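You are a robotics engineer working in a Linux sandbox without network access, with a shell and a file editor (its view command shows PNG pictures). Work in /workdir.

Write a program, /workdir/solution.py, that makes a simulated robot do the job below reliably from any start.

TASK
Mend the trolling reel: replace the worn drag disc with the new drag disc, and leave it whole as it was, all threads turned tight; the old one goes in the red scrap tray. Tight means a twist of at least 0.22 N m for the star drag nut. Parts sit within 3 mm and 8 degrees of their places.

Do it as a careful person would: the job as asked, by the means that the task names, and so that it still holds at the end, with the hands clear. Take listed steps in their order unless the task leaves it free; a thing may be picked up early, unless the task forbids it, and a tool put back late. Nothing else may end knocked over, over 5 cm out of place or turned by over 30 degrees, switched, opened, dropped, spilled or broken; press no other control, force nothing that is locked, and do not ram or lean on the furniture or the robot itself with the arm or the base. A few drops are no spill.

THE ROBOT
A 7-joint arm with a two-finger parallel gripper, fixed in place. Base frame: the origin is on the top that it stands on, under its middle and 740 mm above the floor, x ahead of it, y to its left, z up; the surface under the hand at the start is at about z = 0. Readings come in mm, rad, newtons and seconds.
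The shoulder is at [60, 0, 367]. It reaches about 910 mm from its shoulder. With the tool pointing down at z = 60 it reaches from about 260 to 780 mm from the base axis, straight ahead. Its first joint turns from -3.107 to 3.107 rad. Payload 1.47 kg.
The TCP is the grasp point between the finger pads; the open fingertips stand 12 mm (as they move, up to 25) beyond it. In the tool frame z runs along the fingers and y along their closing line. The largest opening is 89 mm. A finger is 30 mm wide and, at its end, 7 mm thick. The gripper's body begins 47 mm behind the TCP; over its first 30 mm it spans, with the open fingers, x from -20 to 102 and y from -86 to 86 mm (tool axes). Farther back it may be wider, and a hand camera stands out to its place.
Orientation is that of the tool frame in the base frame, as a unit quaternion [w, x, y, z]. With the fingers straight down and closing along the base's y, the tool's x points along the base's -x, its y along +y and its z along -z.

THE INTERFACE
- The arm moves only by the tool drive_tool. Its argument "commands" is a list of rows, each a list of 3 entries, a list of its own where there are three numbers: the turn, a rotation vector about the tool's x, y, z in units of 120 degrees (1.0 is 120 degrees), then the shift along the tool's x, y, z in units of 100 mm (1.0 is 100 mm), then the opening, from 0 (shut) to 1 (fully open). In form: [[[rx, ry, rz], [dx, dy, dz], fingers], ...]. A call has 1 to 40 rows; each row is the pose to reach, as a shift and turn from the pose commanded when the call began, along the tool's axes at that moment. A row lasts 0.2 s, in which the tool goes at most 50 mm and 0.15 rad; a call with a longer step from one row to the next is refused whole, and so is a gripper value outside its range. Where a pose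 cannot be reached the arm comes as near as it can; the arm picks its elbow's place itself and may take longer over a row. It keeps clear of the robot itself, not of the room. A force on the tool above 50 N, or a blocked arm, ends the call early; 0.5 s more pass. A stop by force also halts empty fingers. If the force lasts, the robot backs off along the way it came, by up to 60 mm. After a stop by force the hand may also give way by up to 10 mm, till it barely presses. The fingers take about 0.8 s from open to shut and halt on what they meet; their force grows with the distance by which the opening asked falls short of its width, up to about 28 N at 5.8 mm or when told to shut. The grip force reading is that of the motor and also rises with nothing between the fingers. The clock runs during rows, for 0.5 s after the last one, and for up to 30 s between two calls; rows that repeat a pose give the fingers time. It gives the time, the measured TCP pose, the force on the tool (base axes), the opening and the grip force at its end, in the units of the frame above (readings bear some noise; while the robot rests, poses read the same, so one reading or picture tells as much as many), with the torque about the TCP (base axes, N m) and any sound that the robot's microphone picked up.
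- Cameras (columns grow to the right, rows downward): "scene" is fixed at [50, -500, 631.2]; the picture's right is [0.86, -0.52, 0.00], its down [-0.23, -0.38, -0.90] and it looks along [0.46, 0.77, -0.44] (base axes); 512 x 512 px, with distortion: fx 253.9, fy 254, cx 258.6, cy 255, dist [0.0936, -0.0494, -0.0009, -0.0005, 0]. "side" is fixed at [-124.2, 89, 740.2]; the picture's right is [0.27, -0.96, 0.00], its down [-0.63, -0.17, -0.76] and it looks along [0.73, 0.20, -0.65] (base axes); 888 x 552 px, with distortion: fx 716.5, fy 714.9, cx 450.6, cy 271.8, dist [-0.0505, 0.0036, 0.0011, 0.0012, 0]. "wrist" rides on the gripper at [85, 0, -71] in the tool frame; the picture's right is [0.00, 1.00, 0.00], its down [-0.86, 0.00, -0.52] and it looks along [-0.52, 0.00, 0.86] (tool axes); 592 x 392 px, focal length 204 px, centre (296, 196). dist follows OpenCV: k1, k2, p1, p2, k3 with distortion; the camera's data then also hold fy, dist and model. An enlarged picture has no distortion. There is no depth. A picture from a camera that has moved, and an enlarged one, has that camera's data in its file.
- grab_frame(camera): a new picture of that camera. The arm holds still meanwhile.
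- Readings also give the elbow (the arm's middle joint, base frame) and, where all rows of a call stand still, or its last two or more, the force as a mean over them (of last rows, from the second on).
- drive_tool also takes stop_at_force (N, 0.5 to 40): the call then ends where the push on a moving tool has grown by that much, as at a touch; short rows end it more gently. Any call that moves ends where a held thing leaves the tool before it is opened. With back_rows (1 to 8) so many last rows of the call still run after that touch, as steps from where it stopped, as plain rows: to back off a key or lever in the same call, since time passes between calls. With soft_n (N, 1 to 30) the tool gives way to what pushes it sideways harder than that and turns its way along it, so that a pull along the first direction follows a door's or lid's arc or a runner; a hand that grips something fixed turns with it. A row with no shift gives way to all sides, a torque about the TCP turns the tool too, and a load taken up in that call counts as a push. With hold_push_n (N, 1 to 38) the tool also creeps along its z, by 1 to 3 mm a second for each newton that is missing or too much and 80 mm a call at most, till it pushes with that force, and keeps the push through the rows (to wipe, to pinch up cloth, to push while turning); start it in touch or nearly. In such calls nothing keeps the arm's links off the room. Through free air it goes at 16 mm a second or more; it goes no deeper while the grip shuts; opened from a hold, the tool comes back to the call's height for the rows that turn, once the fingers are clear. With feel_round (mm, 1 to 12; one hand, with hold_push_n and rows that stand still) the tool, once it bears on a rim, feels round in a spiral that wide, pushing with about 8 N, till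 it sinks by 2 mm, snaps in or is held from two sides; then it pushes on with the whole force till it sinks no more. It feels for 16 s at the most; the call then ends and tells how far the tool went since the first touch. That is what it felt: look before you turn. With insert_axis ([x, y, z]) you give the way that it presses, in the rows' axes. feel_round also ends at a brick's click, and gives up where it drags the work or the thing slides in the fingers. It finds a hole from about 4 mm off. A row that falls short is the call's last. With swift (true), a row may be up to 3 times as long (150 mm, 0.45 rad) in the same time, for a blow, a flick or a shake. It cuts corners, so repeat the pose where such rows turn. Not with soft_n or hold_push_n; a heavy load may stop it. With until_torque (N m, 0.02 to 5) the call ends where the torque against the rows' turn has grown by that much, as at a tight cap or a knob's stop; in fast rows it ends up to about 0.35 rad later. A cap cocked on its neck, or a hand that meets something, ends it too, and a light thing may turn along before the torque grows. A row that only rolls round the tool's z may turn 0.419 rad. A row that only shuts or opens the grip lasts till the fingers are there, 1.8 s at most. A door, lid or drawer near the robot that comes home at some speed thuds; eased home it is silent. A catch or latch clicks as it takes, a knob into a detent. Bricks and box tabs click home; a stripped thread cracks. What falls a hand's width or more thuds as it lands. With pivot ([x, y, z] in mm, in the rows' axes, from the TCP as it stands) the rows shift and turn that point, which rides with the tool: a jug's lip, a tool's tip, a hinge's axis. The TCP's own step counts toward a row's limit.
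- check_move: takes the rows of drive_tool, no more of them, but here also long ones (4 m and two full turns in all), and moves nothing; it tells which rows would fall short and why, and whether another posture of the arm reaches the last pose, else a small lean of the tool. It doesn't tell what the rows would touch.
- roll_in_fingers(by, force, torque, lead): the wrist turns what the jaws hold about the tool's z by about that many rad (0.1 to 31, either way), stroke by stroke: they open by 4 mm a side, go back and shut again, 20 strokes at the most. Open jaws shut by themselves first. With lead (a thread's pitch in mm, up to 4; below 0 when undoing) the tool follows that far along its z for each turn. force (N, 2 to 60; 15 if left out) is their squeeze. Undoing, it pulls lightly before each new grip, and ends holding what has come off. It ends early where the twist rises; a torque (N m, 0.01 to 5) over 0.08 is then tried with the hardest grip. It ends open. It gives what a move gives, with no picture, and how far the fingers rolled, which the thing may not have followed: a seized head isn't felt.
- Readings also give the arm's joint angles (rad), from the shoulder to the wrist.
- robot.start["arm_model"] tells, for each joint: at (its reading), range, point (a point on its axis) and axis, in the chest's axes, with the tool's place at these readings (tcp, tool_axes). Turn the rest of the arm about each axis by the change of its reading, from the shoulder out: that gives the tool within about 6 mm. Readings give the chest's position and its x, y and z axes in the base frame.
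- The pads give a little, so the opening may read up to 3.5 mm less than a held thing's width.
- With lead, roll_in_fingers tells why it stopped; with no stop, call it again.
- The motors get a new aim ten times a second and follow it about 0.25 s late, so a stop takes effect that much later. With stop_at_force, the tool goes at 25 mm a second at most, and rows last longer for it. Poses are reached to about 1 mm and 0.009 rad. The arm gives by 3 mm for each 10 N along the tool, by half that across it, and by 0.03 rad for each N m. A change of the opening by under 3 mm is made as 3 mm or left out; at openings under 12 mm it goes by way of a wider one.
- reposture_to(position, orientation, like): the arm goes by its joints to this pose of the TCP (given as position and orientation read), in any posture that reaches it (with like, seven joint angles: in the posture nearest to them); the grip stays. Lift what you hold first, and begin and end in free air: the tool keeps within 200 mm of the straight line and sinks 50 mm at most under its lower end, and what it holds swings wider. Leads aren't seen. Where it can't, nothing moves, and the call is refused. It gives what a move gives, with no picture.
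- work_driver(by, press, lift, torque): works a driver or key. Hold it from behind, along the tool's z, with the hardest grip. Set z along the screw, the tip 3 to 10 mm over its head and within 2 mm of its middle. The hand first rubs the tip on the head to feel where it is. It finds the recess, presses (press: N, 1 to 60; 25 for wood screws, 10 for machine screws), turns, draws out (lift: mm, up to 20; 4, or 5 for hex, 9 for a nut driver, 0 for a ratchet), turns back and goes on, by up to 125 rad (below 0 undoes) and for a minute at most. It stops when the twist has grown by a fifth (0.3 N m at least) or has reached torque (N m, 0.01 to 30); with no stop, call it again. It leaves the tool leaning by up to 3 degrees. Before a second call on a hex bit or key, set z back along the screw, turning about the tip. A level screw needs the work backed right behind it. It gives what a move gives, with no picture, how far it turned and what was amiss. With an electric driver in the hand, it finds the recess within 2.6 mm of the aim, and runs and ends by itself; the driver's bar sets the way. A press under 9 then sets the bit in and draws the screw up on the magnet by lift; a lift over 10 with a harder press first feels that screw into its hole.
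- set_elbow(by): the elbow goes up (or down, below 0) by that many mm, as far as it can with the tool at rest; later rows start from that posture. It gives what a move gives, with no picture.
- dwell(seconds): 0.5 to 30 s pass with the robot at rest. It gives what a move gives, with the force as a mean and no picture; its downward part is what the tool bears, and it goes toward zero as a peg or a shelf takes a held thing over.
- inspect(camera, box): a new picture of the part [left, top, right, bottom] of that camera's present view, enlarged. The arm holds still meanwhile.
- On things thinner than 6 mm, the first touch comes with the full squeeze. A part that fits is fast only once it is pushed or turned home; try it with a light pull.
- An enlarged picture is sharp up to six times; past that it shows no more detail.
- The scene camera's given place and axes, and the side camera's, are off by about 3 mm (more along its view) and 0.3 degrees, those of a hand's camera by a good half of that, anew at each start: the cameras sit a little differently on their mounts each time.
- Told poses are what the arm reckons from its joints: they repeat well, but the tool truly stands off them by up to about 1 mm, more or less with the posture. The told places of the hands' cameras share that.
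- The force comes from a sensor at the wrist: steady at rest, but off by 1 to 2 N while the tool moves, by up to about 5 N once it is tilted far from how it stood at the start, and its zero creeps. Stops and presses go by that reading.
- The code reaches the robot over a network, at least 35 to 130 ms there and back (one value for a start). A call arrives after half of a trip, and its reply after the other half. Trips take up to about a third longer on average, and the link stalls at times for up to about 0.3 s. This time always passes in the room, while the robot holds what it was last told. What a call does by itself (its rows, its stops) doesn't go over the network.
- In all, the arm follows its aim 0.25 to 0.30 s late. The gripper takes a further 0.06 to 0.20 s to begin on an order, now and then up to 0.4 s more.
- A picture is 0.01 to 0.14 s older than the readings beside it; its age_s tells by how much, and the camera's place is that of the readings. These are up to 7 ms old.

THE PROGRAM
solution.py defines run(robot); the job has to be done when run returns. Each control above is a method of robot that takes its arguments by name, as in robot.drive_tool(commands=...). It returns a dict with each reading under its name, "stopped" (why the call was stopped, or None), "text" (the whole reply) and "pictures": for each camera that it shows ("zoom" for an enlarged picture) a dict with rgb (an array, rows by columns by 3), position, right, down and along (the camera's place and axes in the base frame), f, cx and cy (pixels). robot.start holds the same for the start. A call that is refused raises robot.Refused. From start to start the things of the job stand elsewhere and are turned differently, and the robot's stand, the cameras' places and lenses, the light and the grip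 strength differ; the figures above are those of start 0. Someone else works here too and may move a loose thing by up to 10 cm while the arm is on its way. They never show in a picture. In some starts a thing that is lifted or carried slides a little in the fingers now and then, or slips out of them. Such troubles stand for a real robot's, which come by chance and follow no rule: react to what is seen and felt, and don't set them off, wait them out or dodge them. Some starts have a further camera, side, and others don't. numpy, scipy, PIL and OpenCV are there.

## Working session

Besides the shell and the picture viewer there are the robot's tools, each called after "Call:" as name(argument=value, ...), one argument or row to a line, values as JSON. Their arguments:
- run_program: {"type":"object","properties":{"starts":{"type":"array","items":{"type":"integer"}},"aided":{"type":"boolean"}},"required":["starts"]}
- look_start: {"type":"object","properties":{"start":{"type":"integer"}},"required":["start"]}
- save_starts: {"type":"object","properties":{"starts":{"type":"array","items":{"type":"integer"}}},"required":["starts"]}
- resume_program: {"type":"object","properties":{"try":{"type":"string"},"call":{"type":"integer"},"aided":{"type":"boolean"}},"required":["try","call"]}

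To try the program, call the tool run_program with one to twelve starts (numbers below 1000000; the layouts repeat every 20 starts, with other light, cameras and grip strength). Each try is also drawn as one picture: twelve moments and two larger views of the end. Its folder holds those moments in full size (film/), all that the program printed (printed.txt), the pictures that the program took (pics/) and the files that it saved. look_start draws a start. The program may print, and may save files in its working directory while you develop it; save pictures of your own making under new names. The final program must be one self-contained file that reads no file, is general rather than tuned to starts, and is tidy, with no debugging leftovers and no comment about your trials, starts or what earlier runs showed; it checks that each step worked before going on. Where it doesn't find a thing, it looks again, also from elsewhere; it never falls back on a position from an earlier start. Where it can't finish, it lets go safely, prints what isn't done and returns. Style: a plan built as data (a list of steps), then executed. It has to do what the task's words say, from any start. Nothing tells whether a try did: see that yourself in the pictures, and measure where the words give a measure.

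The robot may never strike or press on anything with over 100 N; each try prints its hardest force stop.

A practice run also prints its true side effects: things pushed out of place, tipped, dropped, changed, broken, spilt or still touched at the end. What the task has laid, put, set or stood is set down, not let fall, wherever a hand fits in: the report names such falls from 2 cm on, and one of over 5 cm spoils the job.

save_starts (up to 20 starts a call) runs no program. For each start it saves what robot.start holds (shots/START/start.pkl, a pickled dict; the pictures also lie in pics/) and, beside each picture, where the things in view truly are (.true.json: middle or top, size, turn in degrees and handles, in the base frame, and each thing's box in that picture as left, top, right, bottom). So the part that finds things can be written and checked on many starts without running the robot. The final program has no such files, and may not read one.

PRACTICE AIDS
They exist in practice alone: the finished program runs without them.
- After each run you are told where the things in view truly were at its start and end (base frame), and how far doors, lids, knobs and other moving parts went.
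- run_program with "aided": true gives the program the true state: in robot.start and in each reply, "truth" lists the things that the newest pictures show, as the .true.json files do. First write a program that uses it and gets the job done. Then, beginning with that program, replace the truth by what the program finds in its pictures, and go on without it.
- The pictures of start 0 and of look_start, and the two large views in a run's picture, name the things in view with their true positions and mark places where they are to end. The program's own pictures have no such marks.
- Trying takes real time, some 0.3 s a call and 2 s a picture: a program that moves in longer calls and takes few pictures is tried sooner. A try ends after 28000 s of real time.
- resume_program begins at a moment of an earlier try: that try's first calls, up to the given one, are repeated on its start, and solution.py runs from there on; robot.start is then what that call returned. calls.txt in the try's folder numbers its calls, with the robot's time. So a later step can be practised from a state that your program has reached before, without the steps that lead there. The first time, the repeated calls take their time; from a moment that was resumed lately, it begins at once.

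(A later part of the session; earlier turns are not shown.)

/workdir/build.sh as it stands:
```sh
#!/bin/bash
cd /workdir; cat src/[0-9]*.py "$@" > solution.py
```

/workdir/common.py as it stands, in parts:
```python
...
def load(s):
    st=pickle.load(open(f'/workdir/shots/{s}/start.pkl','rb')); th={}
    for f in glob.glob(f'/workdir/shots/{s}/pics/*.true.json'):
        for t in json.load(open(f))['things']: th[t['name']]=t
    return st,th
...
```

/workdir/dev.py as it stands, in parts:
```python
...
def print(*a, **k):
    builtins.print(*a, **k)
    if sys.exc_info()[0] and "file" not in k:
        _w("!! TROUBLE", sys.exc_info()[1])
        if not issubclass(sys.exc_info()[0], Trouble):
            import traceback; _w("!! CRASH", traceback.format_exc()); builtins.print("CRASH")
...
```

```bash
cd /workdir && awk '{printf "%s:%s:%s  ", $1,$2,$4; if (NR%8==0) print ""}' runs/053_start214/calls.txt | tail -22; echo; ls runs/053_start214/pics | tr '\n' ' '; ls runs/053_start214/film; cat dev.py | head -80
```

```text
137:290.4:grab_frame  138:290.8:check_move  139:296.0:drive_tool  140:298.4:drive_tool  141:300.2:drive_tool  142:301.4:drive_tool  143:301.5:check_move  144:307.8:drive_tool  
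145:310.6:drive_tool  146:311.4:drive_tool  147:315.8:drive_tool  148:316.6:drive_tool  149:317.8:drive_tool  150:319.2:drive_tool  151:322.2:drive_tool  152:322.2:grab_frame  
153:325.7:drive_tool  154:328.1:drive_tool  155:329.9:drive_tool  156:331.2:drive_tool  157:335.0:drive_tool  158:340.7:drive_tool  159:341.5:drive_tool  160:342.7:drive_tool  
161:344.0:drive_tool  162:345.6:drive_tool  163:345.7:grab_frame  164:347.5:drive_tool  165:347.6:grab_frame  166:349.7:drive_tool  167:352.1:drive_tool  168:353.3:drive_tool  
169:354.6:drive_tool  170:358.0:drive_tool  171:362.3:drive_tool  172:363.1:drive_tool  173:364.4:drive_tool  174:365.6:drive_tool  175:367.4:drive_tool  176:367.5:grab_frame  
177:369.6:drive_tool  178:372.0:drive_tool  179:373.2:drive_tool  180:374.6:drive_tool  181:377.9:drive_tool  182:381.8:drive_tool  183:382.6:drive_tool  184:383.9:drive_tool  
185:385.1:drive_tool  186:386.7:drive_tool  187:386.8:grab_frame  188:388.8:drive_tool  189:388.9:grab_frame  190:392.2:drive_tool  191:394.6:drive_tool  192:396.4:drive_tool  
193:397.7:drive_tool  194:401.0:drive_tool  195:402.8:drive_tool  196:403.6:drive_tool  197:406.3:drive_tool  198:407.2:drive_tool  199:408.4:drive_tool  200:409.8:drive_tool  
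201:412.0:drive_tool  202:413.1:drive_tool  203:415.7:drive_tool  204:417.5:drive_tool  205:418.6:drive_tool  206:419.4:drive_tool  207:420.6:drive_tool  208:422.7:drive_tool  
209:423.7:drive_tool  210:426.4:drive_tool  211:428.2:drive_tool  212:429.2:drive_tool  213:431.3:drive_tool  214:433.1:drive_tool  215:435.9:drive_tool  216:437.5:drive_tool  
217:440.0:drive_tool  218:441.8:drive_tool  219:444.6:drive_tool  220:446.1:drive_tool  221:448.5:drive_tool  222:450.3:drive_tool  223:452.7:drive_tool  224:454.2:drive_tool  
225:456.6:drive_tool  226:458.4:drive_tool  227:461.2:drive_tool  228:462.6:drive_tool  229:465.1:drive_tool  230:466.9:drive_tool  231:469.7:drive_tool  232:471.1:drive_tool  
233:473.6:drive_tool  234:475.4:drive_tool  235:478.2:drive_tool  236:479.9:drive_tool  237:482.3:drive_tool  238:484.5:drive_tool  239:487.7:drive_tool  240:488.7:drive_tool  
241:491.1:drive_tool  242:492.9:drive_tool  243:495.4:drive_tool  244:496.6:drive_tool  245:499.0:drive_tool  246:500.8:drive_tool  247:503.2:drive_tool  248:504.9:drive_tool  
249:507.3:drive_tool  250:509.1:drive_tool  251:512.4:drive_tool  252:514.0:drive_tool  253:516.4:drive_tool  254:518.2:drive_tool  255:521.0:drive_tool  256:522.3:drive_tool  
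257:524.7:drive_tool  258:526.5:drive_tool  259:529.1:drive_tool  260:530.3:drive_tool  261:532.7:drive_tool  262:533.8:drive_tool  263:535.8:drive_tool  264:536.8:drive_tool  
265:537.8:drive_tool  266:538.8:drive_tool  267:539.9:drive_tool  268:540.9:drive_tool  269:541.9:drive_tool  270:543.0:drive_tool  271:544.0:drive_tool  272:545.0:drive_tool  
273:546.1:drive_tool  274:547.1:drive_tool  275:548.1:drive_tool  276:550.2:drive_tool  277:551.2:drive_tool  278:555.3:drive_tool  279:555.3:grab_frame  280:555.4:inspect  
281:557.5:drive_tool  282:559.9:drive_tool  283:561.1:drive_tool  284:562.3:drive_tool  285:565.6:drive_tool  286:568.3:drive_tool  287:569.1:drive_tool  288:570.6:drive_tool  
289:571.6:drive_tool  290:573.0:drive_tool  291:575.8:drive_tool  292:576.8:drive_tool  293:577.9:drive_tool  294:578.9:drive_tool  295:579.9:drive_tool  296:580.9:drive_tool  
297:582.0:drive_tool  298:583.0:drive_tool  299:584.0:drive_tool  300:585.1:drive_tool  301:586.1:drive_tool  302:587.1:drive_tool  303:588.1:drive_tool  304:590.0:drive_tool  
305:591.0:drive_tool  306:593.0:drive_tool  
000_scene.json 000_scene.png 000_side.json 000_side.png 000_wrist.json 000_wrist.png 005_wrist.json 005_wrist.png 008_wrist.json 008_wrist.png 011_wrist.json 011_wrist.png 012_scene.json 012_scene.png 013_side.json 013_side.png 015_wrist.json 015_wrist.png 018_wrist.json 018_wrist.png 020_wrist.json 020_wrist.png 159_wrist.json 159_wrist.png 167_wrist.json 167_wrist.png 169_wrist.json 169_wrist.png 186_wrist.json 186_wrist.png 198_wrist.json 198_wrist.png 200_wrist.json 200_wrist.png 212_wrist.json 212_wrist.png 224_wrist.json 224_wrist.png 226_wrist.json 226_wrist.png 323_wrist.json 323_wrist.png 324_zoom.json 324_zoom.png 00_0s.png
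01_24s.png
02_60s.png
03_84s.png
04_108s.png
05_137s.png
06_186s.png
07_239s.png
08_298s.png
09_372s.png
10_488s.png
11_593s.png


# ======== development hooks
_log = open("log.txt", "w")
_STD = ('clock', 'position', 'orientation', 'wrist_force', 'ft_torque', 'width', 'grip_force', 'joint angles', 'elbow', 'chest', 'joints allow', 'mean force')
def _w(*a):
    print(*a, file=_log, flush=True)
class _Spy:
    def __init__(s, robot):
        s._r = robot; s.start = robot.start; s.Refused = robot.Refused; s.n = 0; s.pics = 0
    def __getattr__(s, name):
        f = getattr(s._r, name)
        def call(**k):
            try:
                o = f(**k)
            except s.Refused as e:
                _w("   REFUSED", name, e); raise
            s.n += 1
            opts = {a: (round(b, 2) if isinstance(b, float) else b) for a, b in k.items() if a not in ("commands", "insert_axis", "position", "orientation", "like")}
            line = "%4d %s%s %s" % (s.n, name[:5], len(k["commands"]) if "commands" in k else "", " ".join("%s=%s" % (a[:7], b) for a, b in opts.items()))
            if "position" in o:
                line += " t%.0f p%s F%s Tz%.2f w%.1f j3,7 %.1f %.1f j5,6 %.1f %.1f" % (o["clock"], o["position"], o["wrist_force"], o["ft_torque"][2], o["width"], o["joint angles"][2], o["joint angles"][6], o["joint angles"][4], o["joint angles"][5])
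            if name in ("grab_frame", "inspect"):
                line += " | " + "; ".join("%s %s y%.0f t%.0f" % (t["name"].split()[-1] if "disc" not in t["name"] else t["name"][:4], [int(x) for x in t["centre"]], t["yaw"], t["tilt"]) for t in o.get("truth", []) if "centre" in t and t["name"] != "leaflet")
                if "truth" in o:
                    import json
                    json.dump(o["truth"], open("truth_%03d.json" % s.n, "w"))
            else:
                extra = [l[:230] for l in o["text"].split("\n") if not l.startswith(_STD)]
                if extra: line += " | " + " / ".join(extra)
            _w(line.replace(", ", ","))
            return o
        return call
def _traced(name):
    f = getattr(Job, name)
    def g(self, *a, **k):
        r = f(self, *a, **k)
        if name == "find": _w("   FOUND", a[0].name, self.places[a[0]].xy.round(1), "foot", self.places[a[0]].foot, "turn %.0f" % np.degrees(self.places[a[0]].turn), "posture", self.places[a[0]].posture)
        if name == "spot": _w("   SPOT", a[1].name, "%.2f" % r[0], r[1] and r[1].xy is not None and (np.round(r[1].xy), r[1].foot, r[1].posture))
        if name == "lies_in_tray": _w("   INTRAY", r)
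        if name == "find_tray": _w("   TRAY", self.tray[0].round(1), "%.0f" % np.degrees(self.tray[1]))
        if name == "best_way": _w("   HEADING %.0f (bearing %.0f)" % (np.degrees(r[1]), np.degrees(bearing(a[1]))), r[0].middle)
        return r
    setattr(Job, name, g)
for _n in ("find", "find_tray", "best_way", "spot", "lies_in_tray"): _traced(_n)
DROPS = {}
INHAND = False
_dropped = {}
_step = [None]
_go = Job.go
def _go2(self, position, heading, lean=0.0):
    arm = self.arm
    if self.hold and distance(arm.aim, position) > 100 and _step[0] not in _dropped and DROPS:
        rng = np.random.default_rng(int(abs(self.spindle[0] * 1e4)) + self.robot.n)
        _dropped[_step[0]] = 1
        if rng.random() < DROPS.get(self.hold.part.name.split()[-1], 0):
            height = max(self.cruise, position[2])
            stops = [(at(arm.aim, height), None, None)] if arm.aim[2] < height - 3 else []
            stops += [(at(position, height), heading, lean)] + [(position, heading, lean)] * bool(position[2] < height)
            poses = arm.route(stops, 40.0)[:34]
            way = np.cumsum([0] + [np.linalg.norm(a[0] - b[0]) for a, b in zip(poses, poses[1:])])
            k = max(int(np.searchsorted(way, rng.random() * way[-1])) - 2, 0)
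            rows = [arm.row(*p) for p in poses[:k + 3]]
            for r in rows[k:]: r[2] = (self.hold.part.width + 12) / MAX_OPENING
            _w("   DROP", self.hold.part.name, "at", poses[min(k + 2, len(poses) - 1)][0].round(), "spindle", self.spindle.round())
            arm.drive(rows); arm.trust_reading(); arm.grip(0)
            self.check_hold()
    _go(self, position, heading, lean)
    if self.hold and "truth" in self.robot.start and INHAND:
        o = self.robot.grab_frame(camera="wrist")
        for t in o["truth"]:
            if t["name"] == self.hold.part.name:
                _w("   INHAND", t["name"], (self.arm.axes.T @ (np.array(t["centre"]) - self.arm.position) - self.hold.middle).round(1), "tilt", t["tilt"])
Job.go = _go2
_carry = carry_out
def carry_out(job, title, part, actions):
    _w("==", title)
    import pickle
    _step[0] = title
    state = {k: v for k, v in job.__dict__.items() if k not in ("robot", "arm", "bench", "places", "hold")}
```

View /workdir/runs/053_start214/film.png

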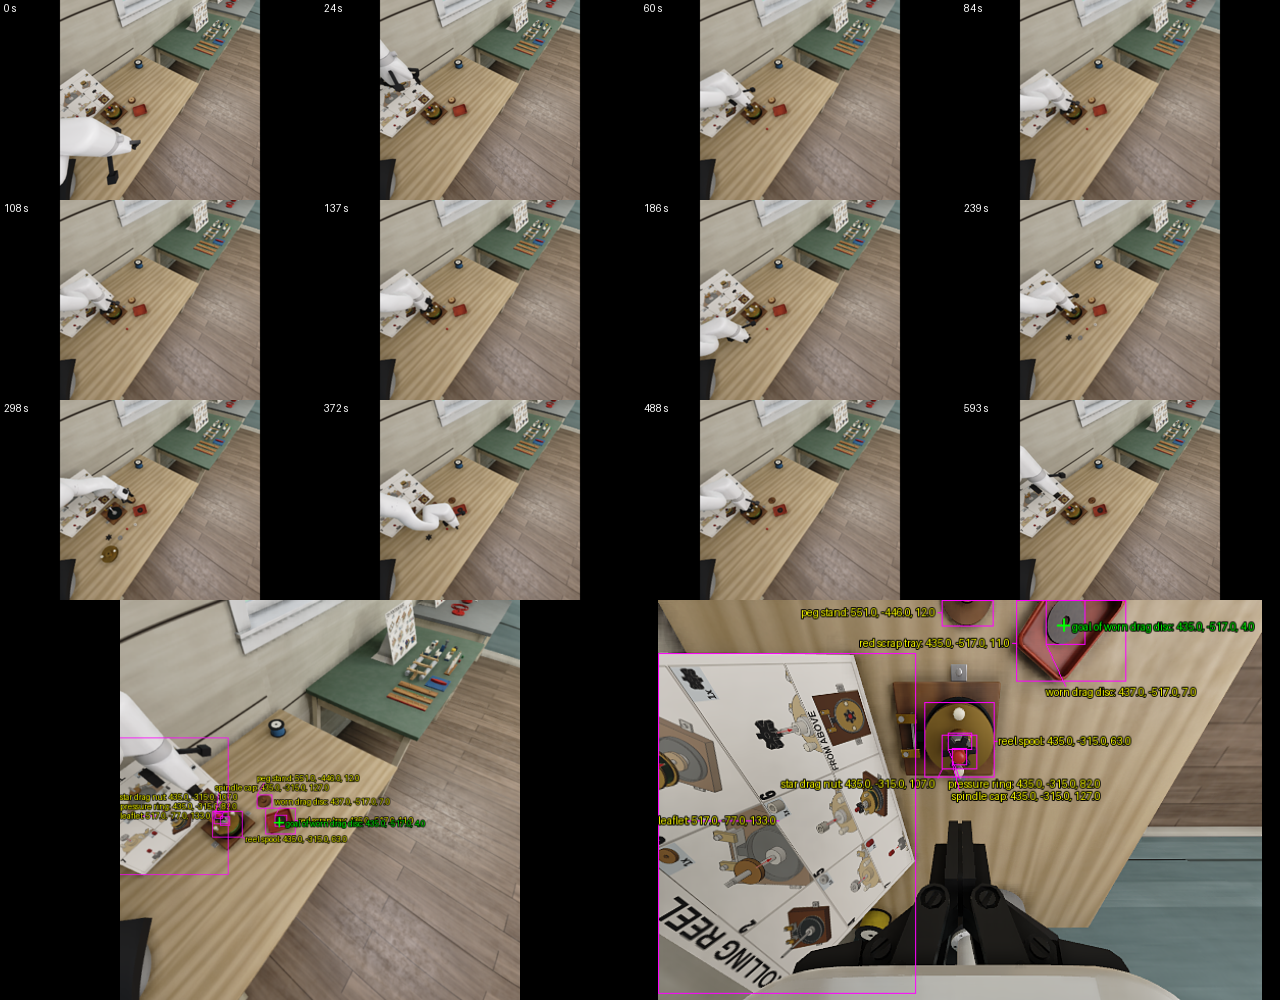

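```bash
cd /workdir && cp solution.py solution_final_053.py && sed -n 80,120p dev.py && cat lg.sh && ./build.sh dev.py && python3 -c "import ast;ast.parse(open('solution.py').read())"
```

```text
    state = {k: v for k, v in job.__dict__.items() if k not in ("robot", "arm", "bench", "places", "hold")}
    state["places"] = {p.name: dict(q.__dict__) for p, q in job.places.items()}
    state["bench"] = job.bench and job.bench.__dict__
    state["armstate"] = (job.arm.aim, job.arm.aim_axes, job.arm.jaws)
    if part is not None and not job.hold: pickle.dump(state, open("state_%03d.pkl" % job.robot.n, "wb"))
    ok = _carry(job, title, part, actions)
    if title.startswith("measure"): _w("   spindle", job.spindle.round(2), "shift", job.camera_shift.round(2), "knobs %.1f" % np.degrees(job.knob_line))
    if part is NUT: _w("   nut_turns %.2f" % job.nut_turns)
    return ok
import builtins, sys
def print(*a, **k):
    builtins.print(*a, **k)
    if sys.exc_info()[0] and "file" not in k:
        _w("!! TROUBLE", sys.exc_info()[1])
        if not issubclass(sys.exc_info()[0], Trouble):
            import traceback; _w("!! CRASH", traceback.format_exc()); builtins.print("CRASH")
_recover = Job.recover
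def _rec(self):
    self.robot.grab_frame(camera="wrist")
    _recover(self)
Job.recover = _rec
_run = run
def run(robot):
    _run(_Spy(robot))
#!/bin/bash
# lg.sh run from to [width]
awk -v a="$2" -v b="$3" 'index($0,"== " a)==1{p=1} b!=""&&index($0,"== " b)==1{p=0} p' /workdir/runs/$1/log.txt | sed -e 's/stop_at=/sf=/; s/ j3,7 .*[0-9] |/ |/; s/ j3,7 .*//; s/drive/d/; s/grab_ camera=/pic /' -e "s/the commanded pose now lies on the row's line.*/[line]/" -e 's/the commanded pose is now the measured one/[meas]/; s/stopped in row/stop/; s/the force on the tool changed by as much as was asked/force/; s/the torque grew by the amount asked/torque/' | cut -c1-${4:-200}
```

Call:
run_program(
  starts=[214,218],
  aided=true,
)

```text
start 214: the program ran to its end; ended at 561 s after 295 calls; force stops 0; side effects: none; picture: runs/054_start214/film.png
truly, at the start (base frame, mm): new drag disc middle [551.0, -446.0, 17.0], turned -33.0 degrees; reel spool middle [435.0, -315.0, 63.0], turned -45.0 degrees; pressure ring middle [435.0, -315.0, 82.0], turned -45.0 degrees; spacer sleeve middle [435.0, -315.0, 93.0], turned -45.0 degrees; star drag nut middle [435.0, -315.0, 107.0], turned -45.0 degrees; spindle cap middle [435.0, -315.0, 127.0], turned -45.0 degrees; red scrap tray inside top [435.0, -517.0, 4.0], turned -78.0 degrees; red scrap tray middle [435.0, -517.0, 11.0], turned -78.0 degrees
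truly, at the end (base frame, mm): new drag disc middle [435.0, -315.0, 37.0], turned -179.0 degrees; reel spool middle [435.0, -315.0, 63.0], turned -45.0 degrees; pressure ring middle [435.0, -315.0, 82.0], turned -45.0 degrees; spacer sleeve middle [435.0, -315.0, 93.0], turned -45.0 degrees; star drag nut middle [435.0, -315.0, 107.0], turned -8.0 degrees; spindle cap middle [435.0, -315.0, 127.0], turned -67.0 degrees; worn drag disc middle [436.0, -517.0, 7.0], turned 36.0 degrees; red scrap tray inside top [435.0, -517.0, 4.0], turned -78.0 degrees; leaflet middle [517.0, -77.0, 133.0], turned -39.0 degrees; peg stand middle [551.0, -446.0, 12.0], turned -33.0 degrees; red scrap tray middle [435.0, -517.0, 11.0], turned -78.0 degrees
The reel is mended.

start 218: the program ran to its end; ended at 550 s after 294 calls; force stops 0; side effects: none; picture: runs/054_start218/film.png
truly, at the start (base frame, mm): new drag disc middle [567.0, 274.0, 17.0], turned 8.0 degrees; reel spool middle [380.0, 285.0, 63.0], turned 0.0 degrees; pressure ring middle [380.0, 285.0, 82.0], turned 0.0 degrees; spacer sleeve middle [380.0, 285.0, 93.0], turned 0.0 degrees; star drag nut middle [380.0, 285.0, 107.0], turned 0.0 degrees; spindle cap middle [380.0, 285.0, 127.0], turned 0.0 degrees; red scrap tray inside top [702.0, 189.0, 4.0], turned 29.0 degrees; leaflet middle [354.0, 538.0, 133.0], turned 4.0 degrees
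truly, at the end (base frame, mm): new drag disc middle [380.0, 285.0, 37.0], turned 60.0 degrees; reel spool middle [381.0, 285.0, 63.0], turned 0.0 degrees; pressure ring middle [381.0, 285.0, 82.0], turned 0.0 degrees; spacer sleeve middle [380.0, 285.0, 93.0], turned 0.0 degrees; star drag nut middle [380.0, 285.0, 107.0], turned 59.0 degrees; spindle cap middle [380.0, 285.0, 127.0], turned 1.0 degrees; worn drag disc middle [704.0, 189.0, 7.0], turned -60.0 degrees; red scrap tray inside top [703.0, 189.0, 4.0], turned 29.0 degrees; leaflet middle [354.0, 538.0, 133.0], turned 4.0 degrees; peg stand middle [567.0, 274.0, 12.0], turned 8.0 degrees; red scrap tray middle [703.0, 189.0, 11.0], turned 29.0 degrees
The reel is mended.
```

```bash
cd /workdir && cat > probe.py <<'EOF'
def run(robot):
    print(robot.start["text"][:1200])
    o = robot.grab_frame(camera="wrist")
    for t in o.get("truth", []):
        if t["name"] in ("star drag nut", "spindle cap", "spacer sleeve"):
            print({k: v for k, v in t.items() if k in ("name", "centre", "yaw", "tilt")})
    robot.inspect(camera="wrist", box=[236, 130, 356, 250])
EOF
cp probe.py solution.py; ./lg.sh 054_start214 "screw the nut" "push on" | head -24; awk 'NR>=270{printf "%s:%s:%s  ", $1,$2,substr($4,1,5); if (NR%10==0) print ""}' runs/053_start218/calls.txt | head -14; ls runs/053_start218/pics | grep png | tr '\n' ' '
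```

```text
== screw the nut tight
 186 d6  t381 p[216.5,-285.5,164.4] F[-0.4,-0.6,-0.4] Tz0.02 w88.9
 187 pic wrist | new  [435,-315,37] y-178 t0; spool [435,-315,63] y-45 t0; ring [435,-315,82] y-45 t0; sleeve [435,-315,93] y-45 t0; nut [251,-347,7] y0 t0; cap [291,-410,8] y-61 t0; tray [435,-517,11
   SPOT star drag nut 3.08 (array([ 252., -347.]), 0.0, 0)
   FOUND star drag nut [ 251.4 -347.3] foot 0.0 turn 0 posture 0
   HEADING -60 (bearing -61) [ 0.   0.  18.5]
 188 d7  t383 p[251.7,-347.2,53.5] F[-0.2,-0.5,-0.7] Tz0.03 w55.7
 189 d9 sf=4 t385 p[251.4,-347.5,25.2] F[-0.2,-0.4,-0.6] Tz0.03 w55.7
 190 d1  t387 p[251.5,-347.6,25.4] F[-0.1,-0.4,-0.4] Tz0.02 w42.0
 191 d3 sf=10 t388 p[251.5,-347.8,40.0] F[-0.1,-0.6,-0.6] Tz0.02 w42.0
 192 d13  t392 p[434.8,-316.2,165.6] F[-0.3,-0.3,-0.9] Tz0.02 w42.0
 193 d18 sf=4 t394 p[435.2,-316.0,133.7] F[-0.3,-0.3,-0.6] Tz0.03 w42.0 | stop 11: force; [line]
 194 d1  t395 p[435.2,-316.0,135.0] F[-0.1,-0.4,-0.7] Tz0.02 w42.0
 195 d1  t397 p[435.2,-316.0,134.9] F[-0.1,-0.5,-0.5] Tz0.02 w55.7
 196 d7  t399 p[434.5,-316.0,134.5] F[-0.1,-0.6,-0.8] Tz0.03 w55.7
 197 d2  t400 p[435.9,-315.3,133.5] F[-0.2,-0.7,-0.5] Tz0.03 w55.7
 198 d1  t401 p[434.9,-315.1,133.4] F[-2.6,0.0,-0.3] Tz0.03 w42.0
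 199 d1  t402 p[434.9,-315.1,133.4] F[-1.9,0.1,1.7] Tz0.03 w42.0
 200 d9 until_t=0.15 t405 p[434.6,-315.3,132.9] F[-4.8,1.6,2.7] Tz0.05 w42.0
 201 d1  t406 p[434.7,-315.3,132.9] F[-5.1,1.9,1.8] Tz-0.01 w42.0
 202 d4 sf=4 t406 p[434.7,-315.3,132.8] F[-1.3,-0.5,-0.6] Tz0.01 w42.0 | stop 2: force; [line]
 203 d1  t407 p[434.7,-315.3,132.8] F[-4.6,1.0,0.0] Tz0.07 w42.0
 204 d2  t408 p[434.8,-315.3,132.7] F[-3.2,0.2,0.0] Tz0.03 w42.0
 205 d1  t410 p[434.8,-315.4,132.8] F[-0.3,-0.6,-0.6] Tz0.03 w55.7
270:520.9:grab_  
271:521.0:inspe  272:523.0:drive  273:525.4:drive  274:526.6:drive  275:527.8:drive  276:530.4:drive  277:531.2:drive  278:532.2:drive  279:533.2:drive  280:535.2:drive  
281:536.6:drive  282:537.8:drive  283:539.1:drive  284:541.1:drive  285:541.2:grab_  286:543.2:drive  287:543.3:grab_  288:545.2:drive  289:545.3:grab_  290:545.4:inspe  
291:546.8:drive  292:554.6:drive  293:556.2:drive  294:557.0:drive  295:558.1:drive  296:564.5:drive  297:566.7:drive  298:569.9:drive  299:570.7:drive  300:571.8:drive  
301:573.4:drive  302:574.6:drive  303:574.7:grab_  304:574.8:inspe  305:576.0:drive  306:583.8:drive  307:585.3:drive  308:586.1:drive  309:587.2:drive  310:593.6:drive  
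311:595.4:drive  312:598.6:drive  313:599.4:drive  314:600.4:drive  315:602.0:drive  316:603.1:drive  317:603.2:grab_  318:603.3:inspe  319:605.0:drive  320:612.8:drive  
321:614.4:drive  322:615.2:drive  323:616.4:drive  324:622.7:drive  325:623.5:drive  326:625.3:drive  327:626.1:drive  328:629.5:drive  329:630.3:drive  330:631.5:drive  
331:633.0:drive  332:634.2:drive  333:634.3:grab_  334:636.3:drive  335:636.4:grab_  336:637.8:drive  337:637.9:grab_  338:638.0:inspe  339:639.3:drive  340:647.1:drive  
341:648.8:drive  342:649.6:drive  343:650.8:drive  344:657.1:drive  345:659.3:drive  346:662.5:drive  347:663.3:drive  348:664.5:drive  349:666.1:drive  350:667.8:drive  
351:667.8:grab_  352:667.9:inspe  353:669.1:drive  354:676.9:drive  355:678.5:drive  356:679.3:drive  357:680.5:drive  358:686.9:drive  359:688.6:drive  360:691.7:drive  
361:692.5:drive  362:693.7:drive  363:695.2:drive  364:696.4:drive  365:696.5:grab_  366:696.6:inspe  367:697.8:drive  368:705.6:drive  369:707.2:drive  370:708.0:drive  
371:709.2:drive  372:716.0:drive  373:717.8:drive  374:721.0:drive  375:721.8:drive  376:723.0:drive  377:724.5:drive  378:726.3:drive  379:726.3:grab_  380:726.4:inspe  
381:727.6:drive  382:735.4:drive  383:737.0:drive  384:737.8:drive  385:739.0:drive  386:745.4:drive  387:747.1:drive  388:750.2:drive  389:751.0:drive  390:752.0:drive  
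391:753.5:drive  392:755.3:drive  393:755.3:grab_  394:755.4:inspe  395:756.6:drive  396:764.4:drive  397:766.0:drive  398:766.8:drive  399:768.1:drive  400:774.7:drive  
000_scene.png 000_side.png 000_wrist.png 005_wrist.png 008_wrist.png 011_wrist.png 012_scene.png 013_side.png 015_wrist.png 018_wrist.png 020_wrist.png 159_wrist.png 167_wrist.png 169_wrist.png 184_wrist.png 198_wrist.png 200_wrist.png 212_wrist.png 227_wrist.png 229_wrist.png 313_wrist.png 314_zoom.png 329_wrist.png 331_wrist.png 333_wrist.png 334_zoom.png 348_wrist.png 349_zoom.png 363_wrist.png 364_zoom.png 380_wrist.png 382_wrist.png 384_wrist.png 385_zoom.png 399_wrist.png 400_zoom.png 414_wrist.png 415_zoom.png 429_wrist.png 430_zoom.png 443_wrist.png 444_zoom.png 458_wrist.png 459_zoom.png 473_wrist.png 474_zoom.png 487_wrist.png 488_zoom.png 502_wrist.png 503_zoom.png 517_wrist.png 518_zoom.png 531_wrist.png 532_zoom.png 546_wrist.png 547_zoom.png 560_wrist.png 561_zoom.png 575_wrist.png 576_zoom.png 589_wrist.png 590_zoom.png 604_wrist.png 605_zoom.png 618_wrist.png 619_zoom.png 633_wrist.png 634_zoom.png 647_wrist.png 648_zoom.png 662_wrist.png 663_zoom.png 676_wrist.png 677_zoom.png 691_wrist.png 692_zoom.png 705_wrist.png 706_zoom.png 722_wrist.png 723_zoom.png 737_wrist.png 738_zoom.png 753_wrist.png 754_zoom.png 
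```

Call:
resume_program(
  try="053_start214",
  call=195,
  aided=true,
)

```text
start 214: the program ran to its end; ended at 403 s after 2 calls; force stops 0; side effects: reel star is still touched; picture: runs/055_start214/film.png
truly, at the start (base frame, mm): new drag disc middle [551.0, -446.0, 17.0], turned -33.0 degrees; reel spool middle [435.0, -315.0, 63.0], turned -45.0 degrees; pressure ring middle [435.0, -315.0, 82.0], turned -45.0 degrees; spacer sleeve middle [435.0, -315.0, 93.0], turned -45.0 degrees; star drag nut middle [435.0, -315.0, 107.0], turned -45.0 degrees; spindle cap middle [435.0, -315.0, 127.0], turned -45.0 degrees; red scrap tray inside top [435.0, -517.0, 4.0], turned -78.0 degrees; red scrap tray middle [435.0, -517.0, 11.0], turned -78.0 degrees
truly, at the end (base frame, mm): new drag disc middle [435.0, -315.0, 37.0], turned -179.0 degrees; reel spool middle [435.0, -315.0, 63.0], turned -45.0 degrees; pressure ring middle [435.0, -315.0, 82.0], turned -45.0 degrees; spacer sleeve middle [435.0, -315.0, 93.0], turned -23.0 degrees; star drag nut middle [435.0, -315.0, 133.0], turned 15.0 degrees; spindle cap middle [291.0, -411.0, 8.0], turned -61.0 degrees; worn drag disc middle [437.0, -517.0, 7.0], turned 40.0 degrees; red scrap tray inside top [435.0, -517.0, 4.0], turned -78.0 degrees; peg stand middle [551.0, -446.0, 12.0], turned -33.0 degrees; red scrap tray middle [435.0, -517.0, 11.0], turned -78.0 degrees; leaflet middle [517.0, -77.0, 133.0], turned -39.0 degrees
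clock: 402.8
position: [435.3, -315.7, 147.0]
orientation: [-0.001, 0.925, -0.38, -0.002]
wrist_force: [-0.4, -0.7, -0.6]
ft_torque: [0.11, -0.07, 0.03]
width: 42.0
grip_force: 27.8
joint angles: [-0.311, 0.38, -0.393, 2.15, 0.236, 0.654, -0.086]
elbow: [199.9, -66.1, 620.9]
joints allow a turn about the tool's z of: [3.665, -3.84]
chest position: [-0.1, 0.2, 366.8]
chest axes: [[1.0, 0.0, 0.0], [0.0, 1.0, 0.0], [0.0, 0.0, 1.0]]
stopped in row 6: the force on the tool changed by as much as was asked; the commanded pose now lies on the row's line, as far along as the tool got
{'name': 'spacer sleeve', 'centre': [435.0, -315.0, 93.0], 'yaw': -23.0, 'tilt': 0}
{'name': 'star drag nut', 'centre': [435.0, -315.0, 133.0], 'yaw': 15.0, 'tilt': 0}
{'name': 'spindle cap', 'centre': [291.0, -411.0, 8.0], 'yaw': -61.0, 'tilt': 0}
```

Call:
resume_program(
  try="053_start214",
  call=197,
  aided=true,
)

```text
start 214: the program ran to its end; ended at 407 s after 2 calls; force stops 0; side effects: reel star is still touched; picture: runs/056_start214/film.png
truly, at the start (base frame, mm): new drag disc middle [551.0, -446.0, 17.0], turned -33.0 degrees; reel spool middle [435.0, -315.0, 63.0], turned -45.0 degrees; pressure ring middle [435.0, -315.0, 82.0], turned -45.0 degrees; spacer sleeve middle [435.0, -315.0, 93.0], turned -45.0 degrees; star drag nut middle [435.0, -315.0, 107.0], turned -45.0 degrees; spindle cap middle [435.0, -315.0, 127.0], turned -45.0 degrees; red scrap tray inside top [435.0, -517.0, 4.0], turned -78.0 degrees; red scrap tray middle [435.0, -517.0, 11.0], turned -78.0 degrees
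truly, at the end (base frame, mm): reel spool middle [435.0, -315.0, 63.0], turned -45.0 degrees; pressure ring middle [435.0, -315.0, 82.0], turned -45.0 degrees; spacer sleeve middle [435.0, -315.0, 93.0], turned -23.0 degrees; star drag nut middle [435.0, -315.0, 114.0], turned 15.0 degrees; spindle cap middle [291.0, -411.0, 8.0], turned -61.0 degrees; worn drag disc middle [437.0, -517.0, 7.0], turned 40.0 degrees; red scrap tray inside top [435.0, -517.0, 4.0], turned -78.0 degrees; peg stand middle [551.0, -446.0, 12.0], turned -33.0 degrees; red scrap tray middle [435.0, -517.0, 11.0], turned -78.0 degrees; leaflet middle [517.0, -77.0, 133.0], turned -39.0 degrees
clock: 406.3
position: [434.8, -315.3, 129.0]
orientation: [-0.001, 0.925, -0.381, -0.002]
wrist_force: [-0.2, -0.1, -0.5]
ft_torque: [0.07, -0.03, 0.02]
width: 42.0
grip_force: 27.8
joint angles: [-0.325, 0.421, -0.374, 2.155, 0.264, 0.613, -0.105]
elbow: [209.9, -71.1, 614.9]
joints allow a turn about the tool's z of: [3.665, -3.84]
chest position: [-0.1, 0.2, 366.8]
chest axes: [[1.0, 0.0, 0.0], [0.0, 1.0, 0.0], [0.0, 0.0, 1.0]]
stopped in row 11: the force on the tool changed by as much as was asked; the commanded pose now lies on the row's line, as far along as the tool got
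{'name': 'spacer sleeve', 'centre': [435.0, -315.0, 93.0], 'yaw': -23.0, 'tilt': 0}
{'name': 'star drag nut', 'centre': [435.0, -315.0, 114.0], 'yaw': 15.0, 'tilt': 0}
{'name': 'spindle cap', 'centre': [291.0, -411.0, 8.0], 'yaw': -61.0, 'tilt': 0}
```

Call:
resume_program(
  try="053_start214",
  call=199,
  aided=true,
)

```text
start 214: the program ran to its end; ended at 409 s after 2 calls; force stops 0; side effects: reel star is still touched; picture: runs/057_start214/film.png
truly, at the start (base frame, mm): new drag disc middle [551.0, -446.0, 17.0], turned -33.0 degrees; reel spool middle [435.0, -315.0, 63.0], turned -45.0 degrees; pressure ring middle [435.0, -315.0, 82.0], turned -45.0 degrees; spacer sleeve middle [435.0, -315.0, 93.0], turned -45.0 degrees; star drag nut middle [435.0, -315.0, 107.0], turned -45.0 degrees; spindle cap middle [435.0, -315.0, 127.0], turned -45.0 degrees; red scrap tray inside top [435.0, -517.0, 4.0], turned -78.0 degrees; red scrap tray middle [435.0, -517.0, 11.0], turned -78.0 degrees
truly, at the end (base frame, mm): reel spool middle [435.0, -315.0, 63.0], turned -45.0 degrees; pressure ring middle [435.0, -315.0, 82.0], turned -45.0 degrees; spacer sleeve middle [435.0, -315.0, 93.0], turned -23.0 degrees; star drag nut middle [435.0, -315.0, 114.0], turned 15.0 degrees; spindle cap middle [291.0, -411.0, 8.0], turned -61.0 degrees; worn drag disc middle [437.0, -517.0, 7.0], turned 40.0 degrees; red scrap tray inside top [435.0, -517.0, 4.0], turned -78.0 degrees; peg stand middle [551.0, -446.0, 12.0], turned -33.0 degrees; red scrap tray middle [435.0, -517.0, 11.0], turned -78.0 degrees; leaflet middle [517.0, -77.0, 133.0], turned -39.0 degrees
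clock: 408.4
position: [434.9, -315.3, 129.0]
orientation: [-0.001, 0.925, -0.38, -0.002]
wrist_force: [0.2, 0.2, -1.0]
ft_torque: [0.14, 0.0, 0.03]
width: 42.0
grip_force: 27.8
joint angles: [-0.326, 0.421, -0.374, 2.155, 0.262, 0.613, -0.105]
elbow: [209.9, -71.1, 613.9]
joints allow a turn about the tool's z of: [3.665, -3.84]
chest position: [-0.1, 0.2, 366.8]
chest axes: [[1.0, 0.0, 0.0], [0.0, 1.0, 0.0], [0.0, 0.0, 1.0]]
stopped in row 3: the force on the tool changed by as much as was asked; the commanded pose now lies on the row's line, as far along as the tool got
{'name': 'spacer sleeve', 'centre': [435.0, -315.0, 93.0], 'yaw': -23.0, 'tilt': 0}
{'name': 'star drag nut', 'centre': [435.0, -315.0, 114.0], 'yaw': 15.0, 'tilt': 0}
{'name': 'spindle cap', 'centre': [291.0, -411.0, 8.0], 'yaw': -61.0, 'tilt': 0}
```

```bash
cd /workdir && python3 - <<'EOF'
from PIL import Image, ImageDraw
import glob
fs=sorted(glob.glob('runs/053_start218/pics/*_zoom.png'))
W=150
im=Image.new('RGB',(W*8,W*((len(fs)+7)//8)))
for i,f in enumerate(fs):
    a=Image.open(f).convert('RGB'); w,h=a.size
    a=a.crop((w*0.2,h*0.2,w*0.8,h*0.8)).resize((W,W))
    ImageDraw.Draw(a).text((2,2),f.split('/')[-1][:3],fill=(255,255,255))
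    im.paste(a,((i%8)*W,(i//8)*W))
im.save('z218.png')
EOF
```

```text
(no output)
```

View /workdir/z218.png

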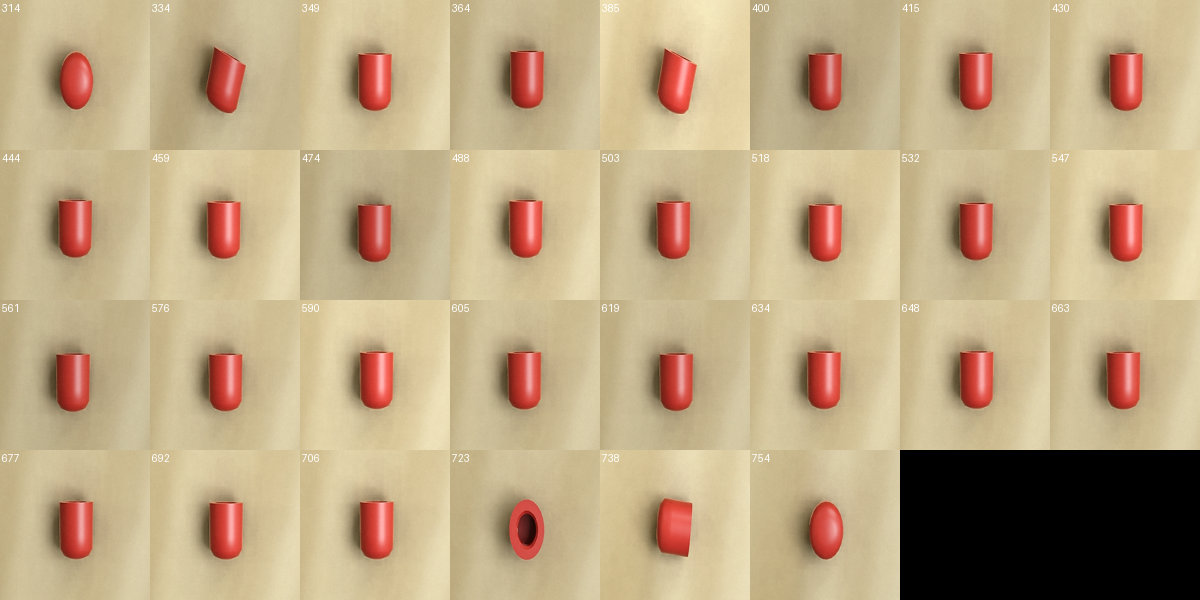

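```bash
cd /workdir && cat res.py; echo ----; cat res2.py; echo ----; cat drops2.py; echo ----; cat tumble.py; ls runs/054_start218/*.pkl runs/054_start214/*.pkl; python3 - <<'EOF'
import json,glob,numpy as np
for f in sorted(glob.glob('/workdir/runs/053_start218/pics/*_wrist.json'))[15:30]:
    d=json.load(open(f)); p=d['position']; dn=d['down']
    print(f[-14:-11], np.round(p), 'heading %.0f'%np.degrees(np.arctan2(-dn[1],-dn[0])), 'bearing %.0f'%np.degrees(np.arctan2(p[1],p[0]-60)))
EOF
```

```text
def run(robot):
    import pickle, glob, re
    r = _Spy(robot)
    best = None
    for d in RESUME:
        calls = {int(l.split()[0]): float(l.split()[1]) for l in open("/workdir/runs/%s/calls.txt" % d) if l.split()[0].isdigit()}
        for f in glob.glob("/workdir/runs/%s/state_*.pkl" % d):
            st = pickle.load(open(f, "rb"))
            e = np.linalg.norm(st["armstate"][0] - np.array(robot.start["position"])) + abs(calls[int(f[-7:-4])] - robot.start["clock"])
            if best is None or e < best[0]: best = (e, f, st, d)
    e, f, st, d = best
    n = int(f[-7:-4]); title = None; last = 0
    for l in open("/workdir/runs/%s/log.txt" % d):
        m = re.match(r"\s*(\d+) ", l)
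        if m: last = int(m.group(1))
        if l.startswith("== ") and last == n: title = l[3:].strip()
    _w("resumed", f, round(e, 1), title)
    job = Job(r)
    parts = {p.name: p for p in (CAP, NUT, SLEEVE, RING, SPOOL, WORN_DISC, NEW_DISC)}
    job.places = {parts[k]: Place(**v) for k, v in st.pop("places").items()}
    job.bench = Bench.__new__(Bench); job.bench.__dict__.update(st.pop("bench"))
    job.arm.aim, job.arm.aim_axes, job.arm.jaws = st.pop("armstate")
    job.__dict__.update(st)
    plan = PLAN[[t for t, *_ in PLAN].index(title):][:STEPS]
    for step in plan:
        if not carry_out(job, *step):
            job.give_up(); print("Not done:", step[0]); return
    job.withdraw()
    print("done")
----

def run(robot):
    import pickle
    r = _Spy(robot); pos = np.array(robot.start["position"])
    f, title, part, steps = min(CASES, key=lambda c: distance(c[0], pos))[1:]
    st = pickle.load(open("/workdir/runs/" + f, "rb")); job = Job(r)
    parts = {p.name: p for p in (CAP, NUT, SLEEVE, RING, SPOOL, WORN_DISC, NEW_DISC)}
    job.places = {parts[k]: Place(**v) for k, v in st.pop("places").items()}
    job.bench = Bench.__new__(Bench); job.bench.__dict__.update(st.pop("bench")); st.pop("armstate")
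    job.__dict__.update(st); job.note(part, Place(pos[:2], 0.0, fallen=True))
    for step in PLAN[[t for t, *_ in PLAN].index(title):][:steps]:
        if not carry_out(job, *step):
            job.give_up(); print("Not done:", step[0]); return
    job.withdraw(); print("done")
CASES = [((348, 176), "043_start192/state_323.pkl", "screw the nut tight", NUT, 1),
         ((454, -337), "043_start194/state_135.pkl", "fit the new disc", NEW_DISC, 1)]
_run2 = run
_note = Job.note
def _note2(self, part, place):
    _note(self, part, place)
    if self.stand is not None and distance(self.stand, (543, -449)) < 3 and part is NEW_DISC: self.stand = np.array([551.4, -445.7])
Job.note = _note2
----
DROPS.update(ring=0.25, disc=0.35, nut=0.25, sleeve=0.15, cap=0.15, spool=0.15)
----

_park = Job.park
_tumbled = set()
def _park2(self, part):
    if part in (CAP, SLEEVE) and part not in _tumbled:
        _tumbled.add(part); arm = self.arm
        rng = np.random.default_rng(int(abs(self.spindle[0] * 1e4)) + self.robot.n)
        xy, heading = self.way_to_tip(replace(self.hold, lean=-1.15))
        self.go(at(xy, self.cruise), heading)
        self.go(at(xy, rng.uniform(45, 75)), heading, -1.15)
        arm.grip(part.width + 12); _w("   DROP", part.name, xy.round())
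        arm.travel((at(xy, self.cruise), None, None)); arm.travel((at(xy, self.cruise), None, 0.0)); arm.grip(0)
        self.check_hold()
    _park(self, part)
Job.park = _park2
for _i, _s in enumerate(PLAN): PLAN[_i] = (_s[0], _s[1], tuple(_park2 if a is _park else a for a in _s[2]))
PLAN[:] = [s for s in PLAN if s[1] in (None, CAP, NUT, SLEEVE)]
runs/054_start214/state_016.pkl
runs/054_start214/state_026.pkl
runs/054_start214/state_094.pkl
runs/054_start214/state_103.pkl
runs/054_start214/state_112.pkl
runs/054_start214/state_121.pkl
runs/054_start214/state_135.pkl
runs/054_start214/state_148.pkl
runs/054_start214/state_159.pkl
runs/054_start214/state_161.pkl
runs/054_start214/state_172.pkl
runs/054_start214/state_183.pkl
runs/054_start214/state_185.pkl
runs/054_start214/state_264.pkl
runs/054_start218/state_016.pkl
runs/054_start218/state_026.pkl
runs/054_start218/state_094.pkl
runs/054_start218/state_103.pkl
runs/054_start218/state_112.pkl
runs/054_start218/state_121.pkl
runs/054_start218/state_135.pkl
runs/054_start218/state_154.pkl
runs/054_start218/state_165.pkl
runs/054_start218/state_167.pkl
runs/054_start218/state_178.pkl
runs/054_start218/state_189.pkl
runs/054_start218/state_191.pkl
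runs/054_start218/state_265.pkl
229 [428. 105. 235.] heading 16 bearing 16
313 [493. 147. 235.] heading 19 bearing 19
329 [394. 295. 234.] heading 41 bearing 41
331 [446. 342. 339.] heading 41 bearing 42
333 [488. 167. 234.] heading 21 bearing 21
348 [492. 146. 234.] heading 19 bearing 19
363 [492. 146. 235.] heading 19 bearing 19
380 [492. 146. 234.] heading 18 bearing 19
382 [559. 169. 340.] heading 18 bearing 19
384 [553. 159. 234.] heading 18 bearing 18
399 [492. 146. 235.] heading 19 bearing 19
414 [492. 146. 235.] heading 19 bearing 19
429 [492. 147. 234.] heading 19 bearing 19
443 [492. 146. 234.] heading 19 bearing 19
458 [492. 146. 235.] heading 19 bearing 19
```

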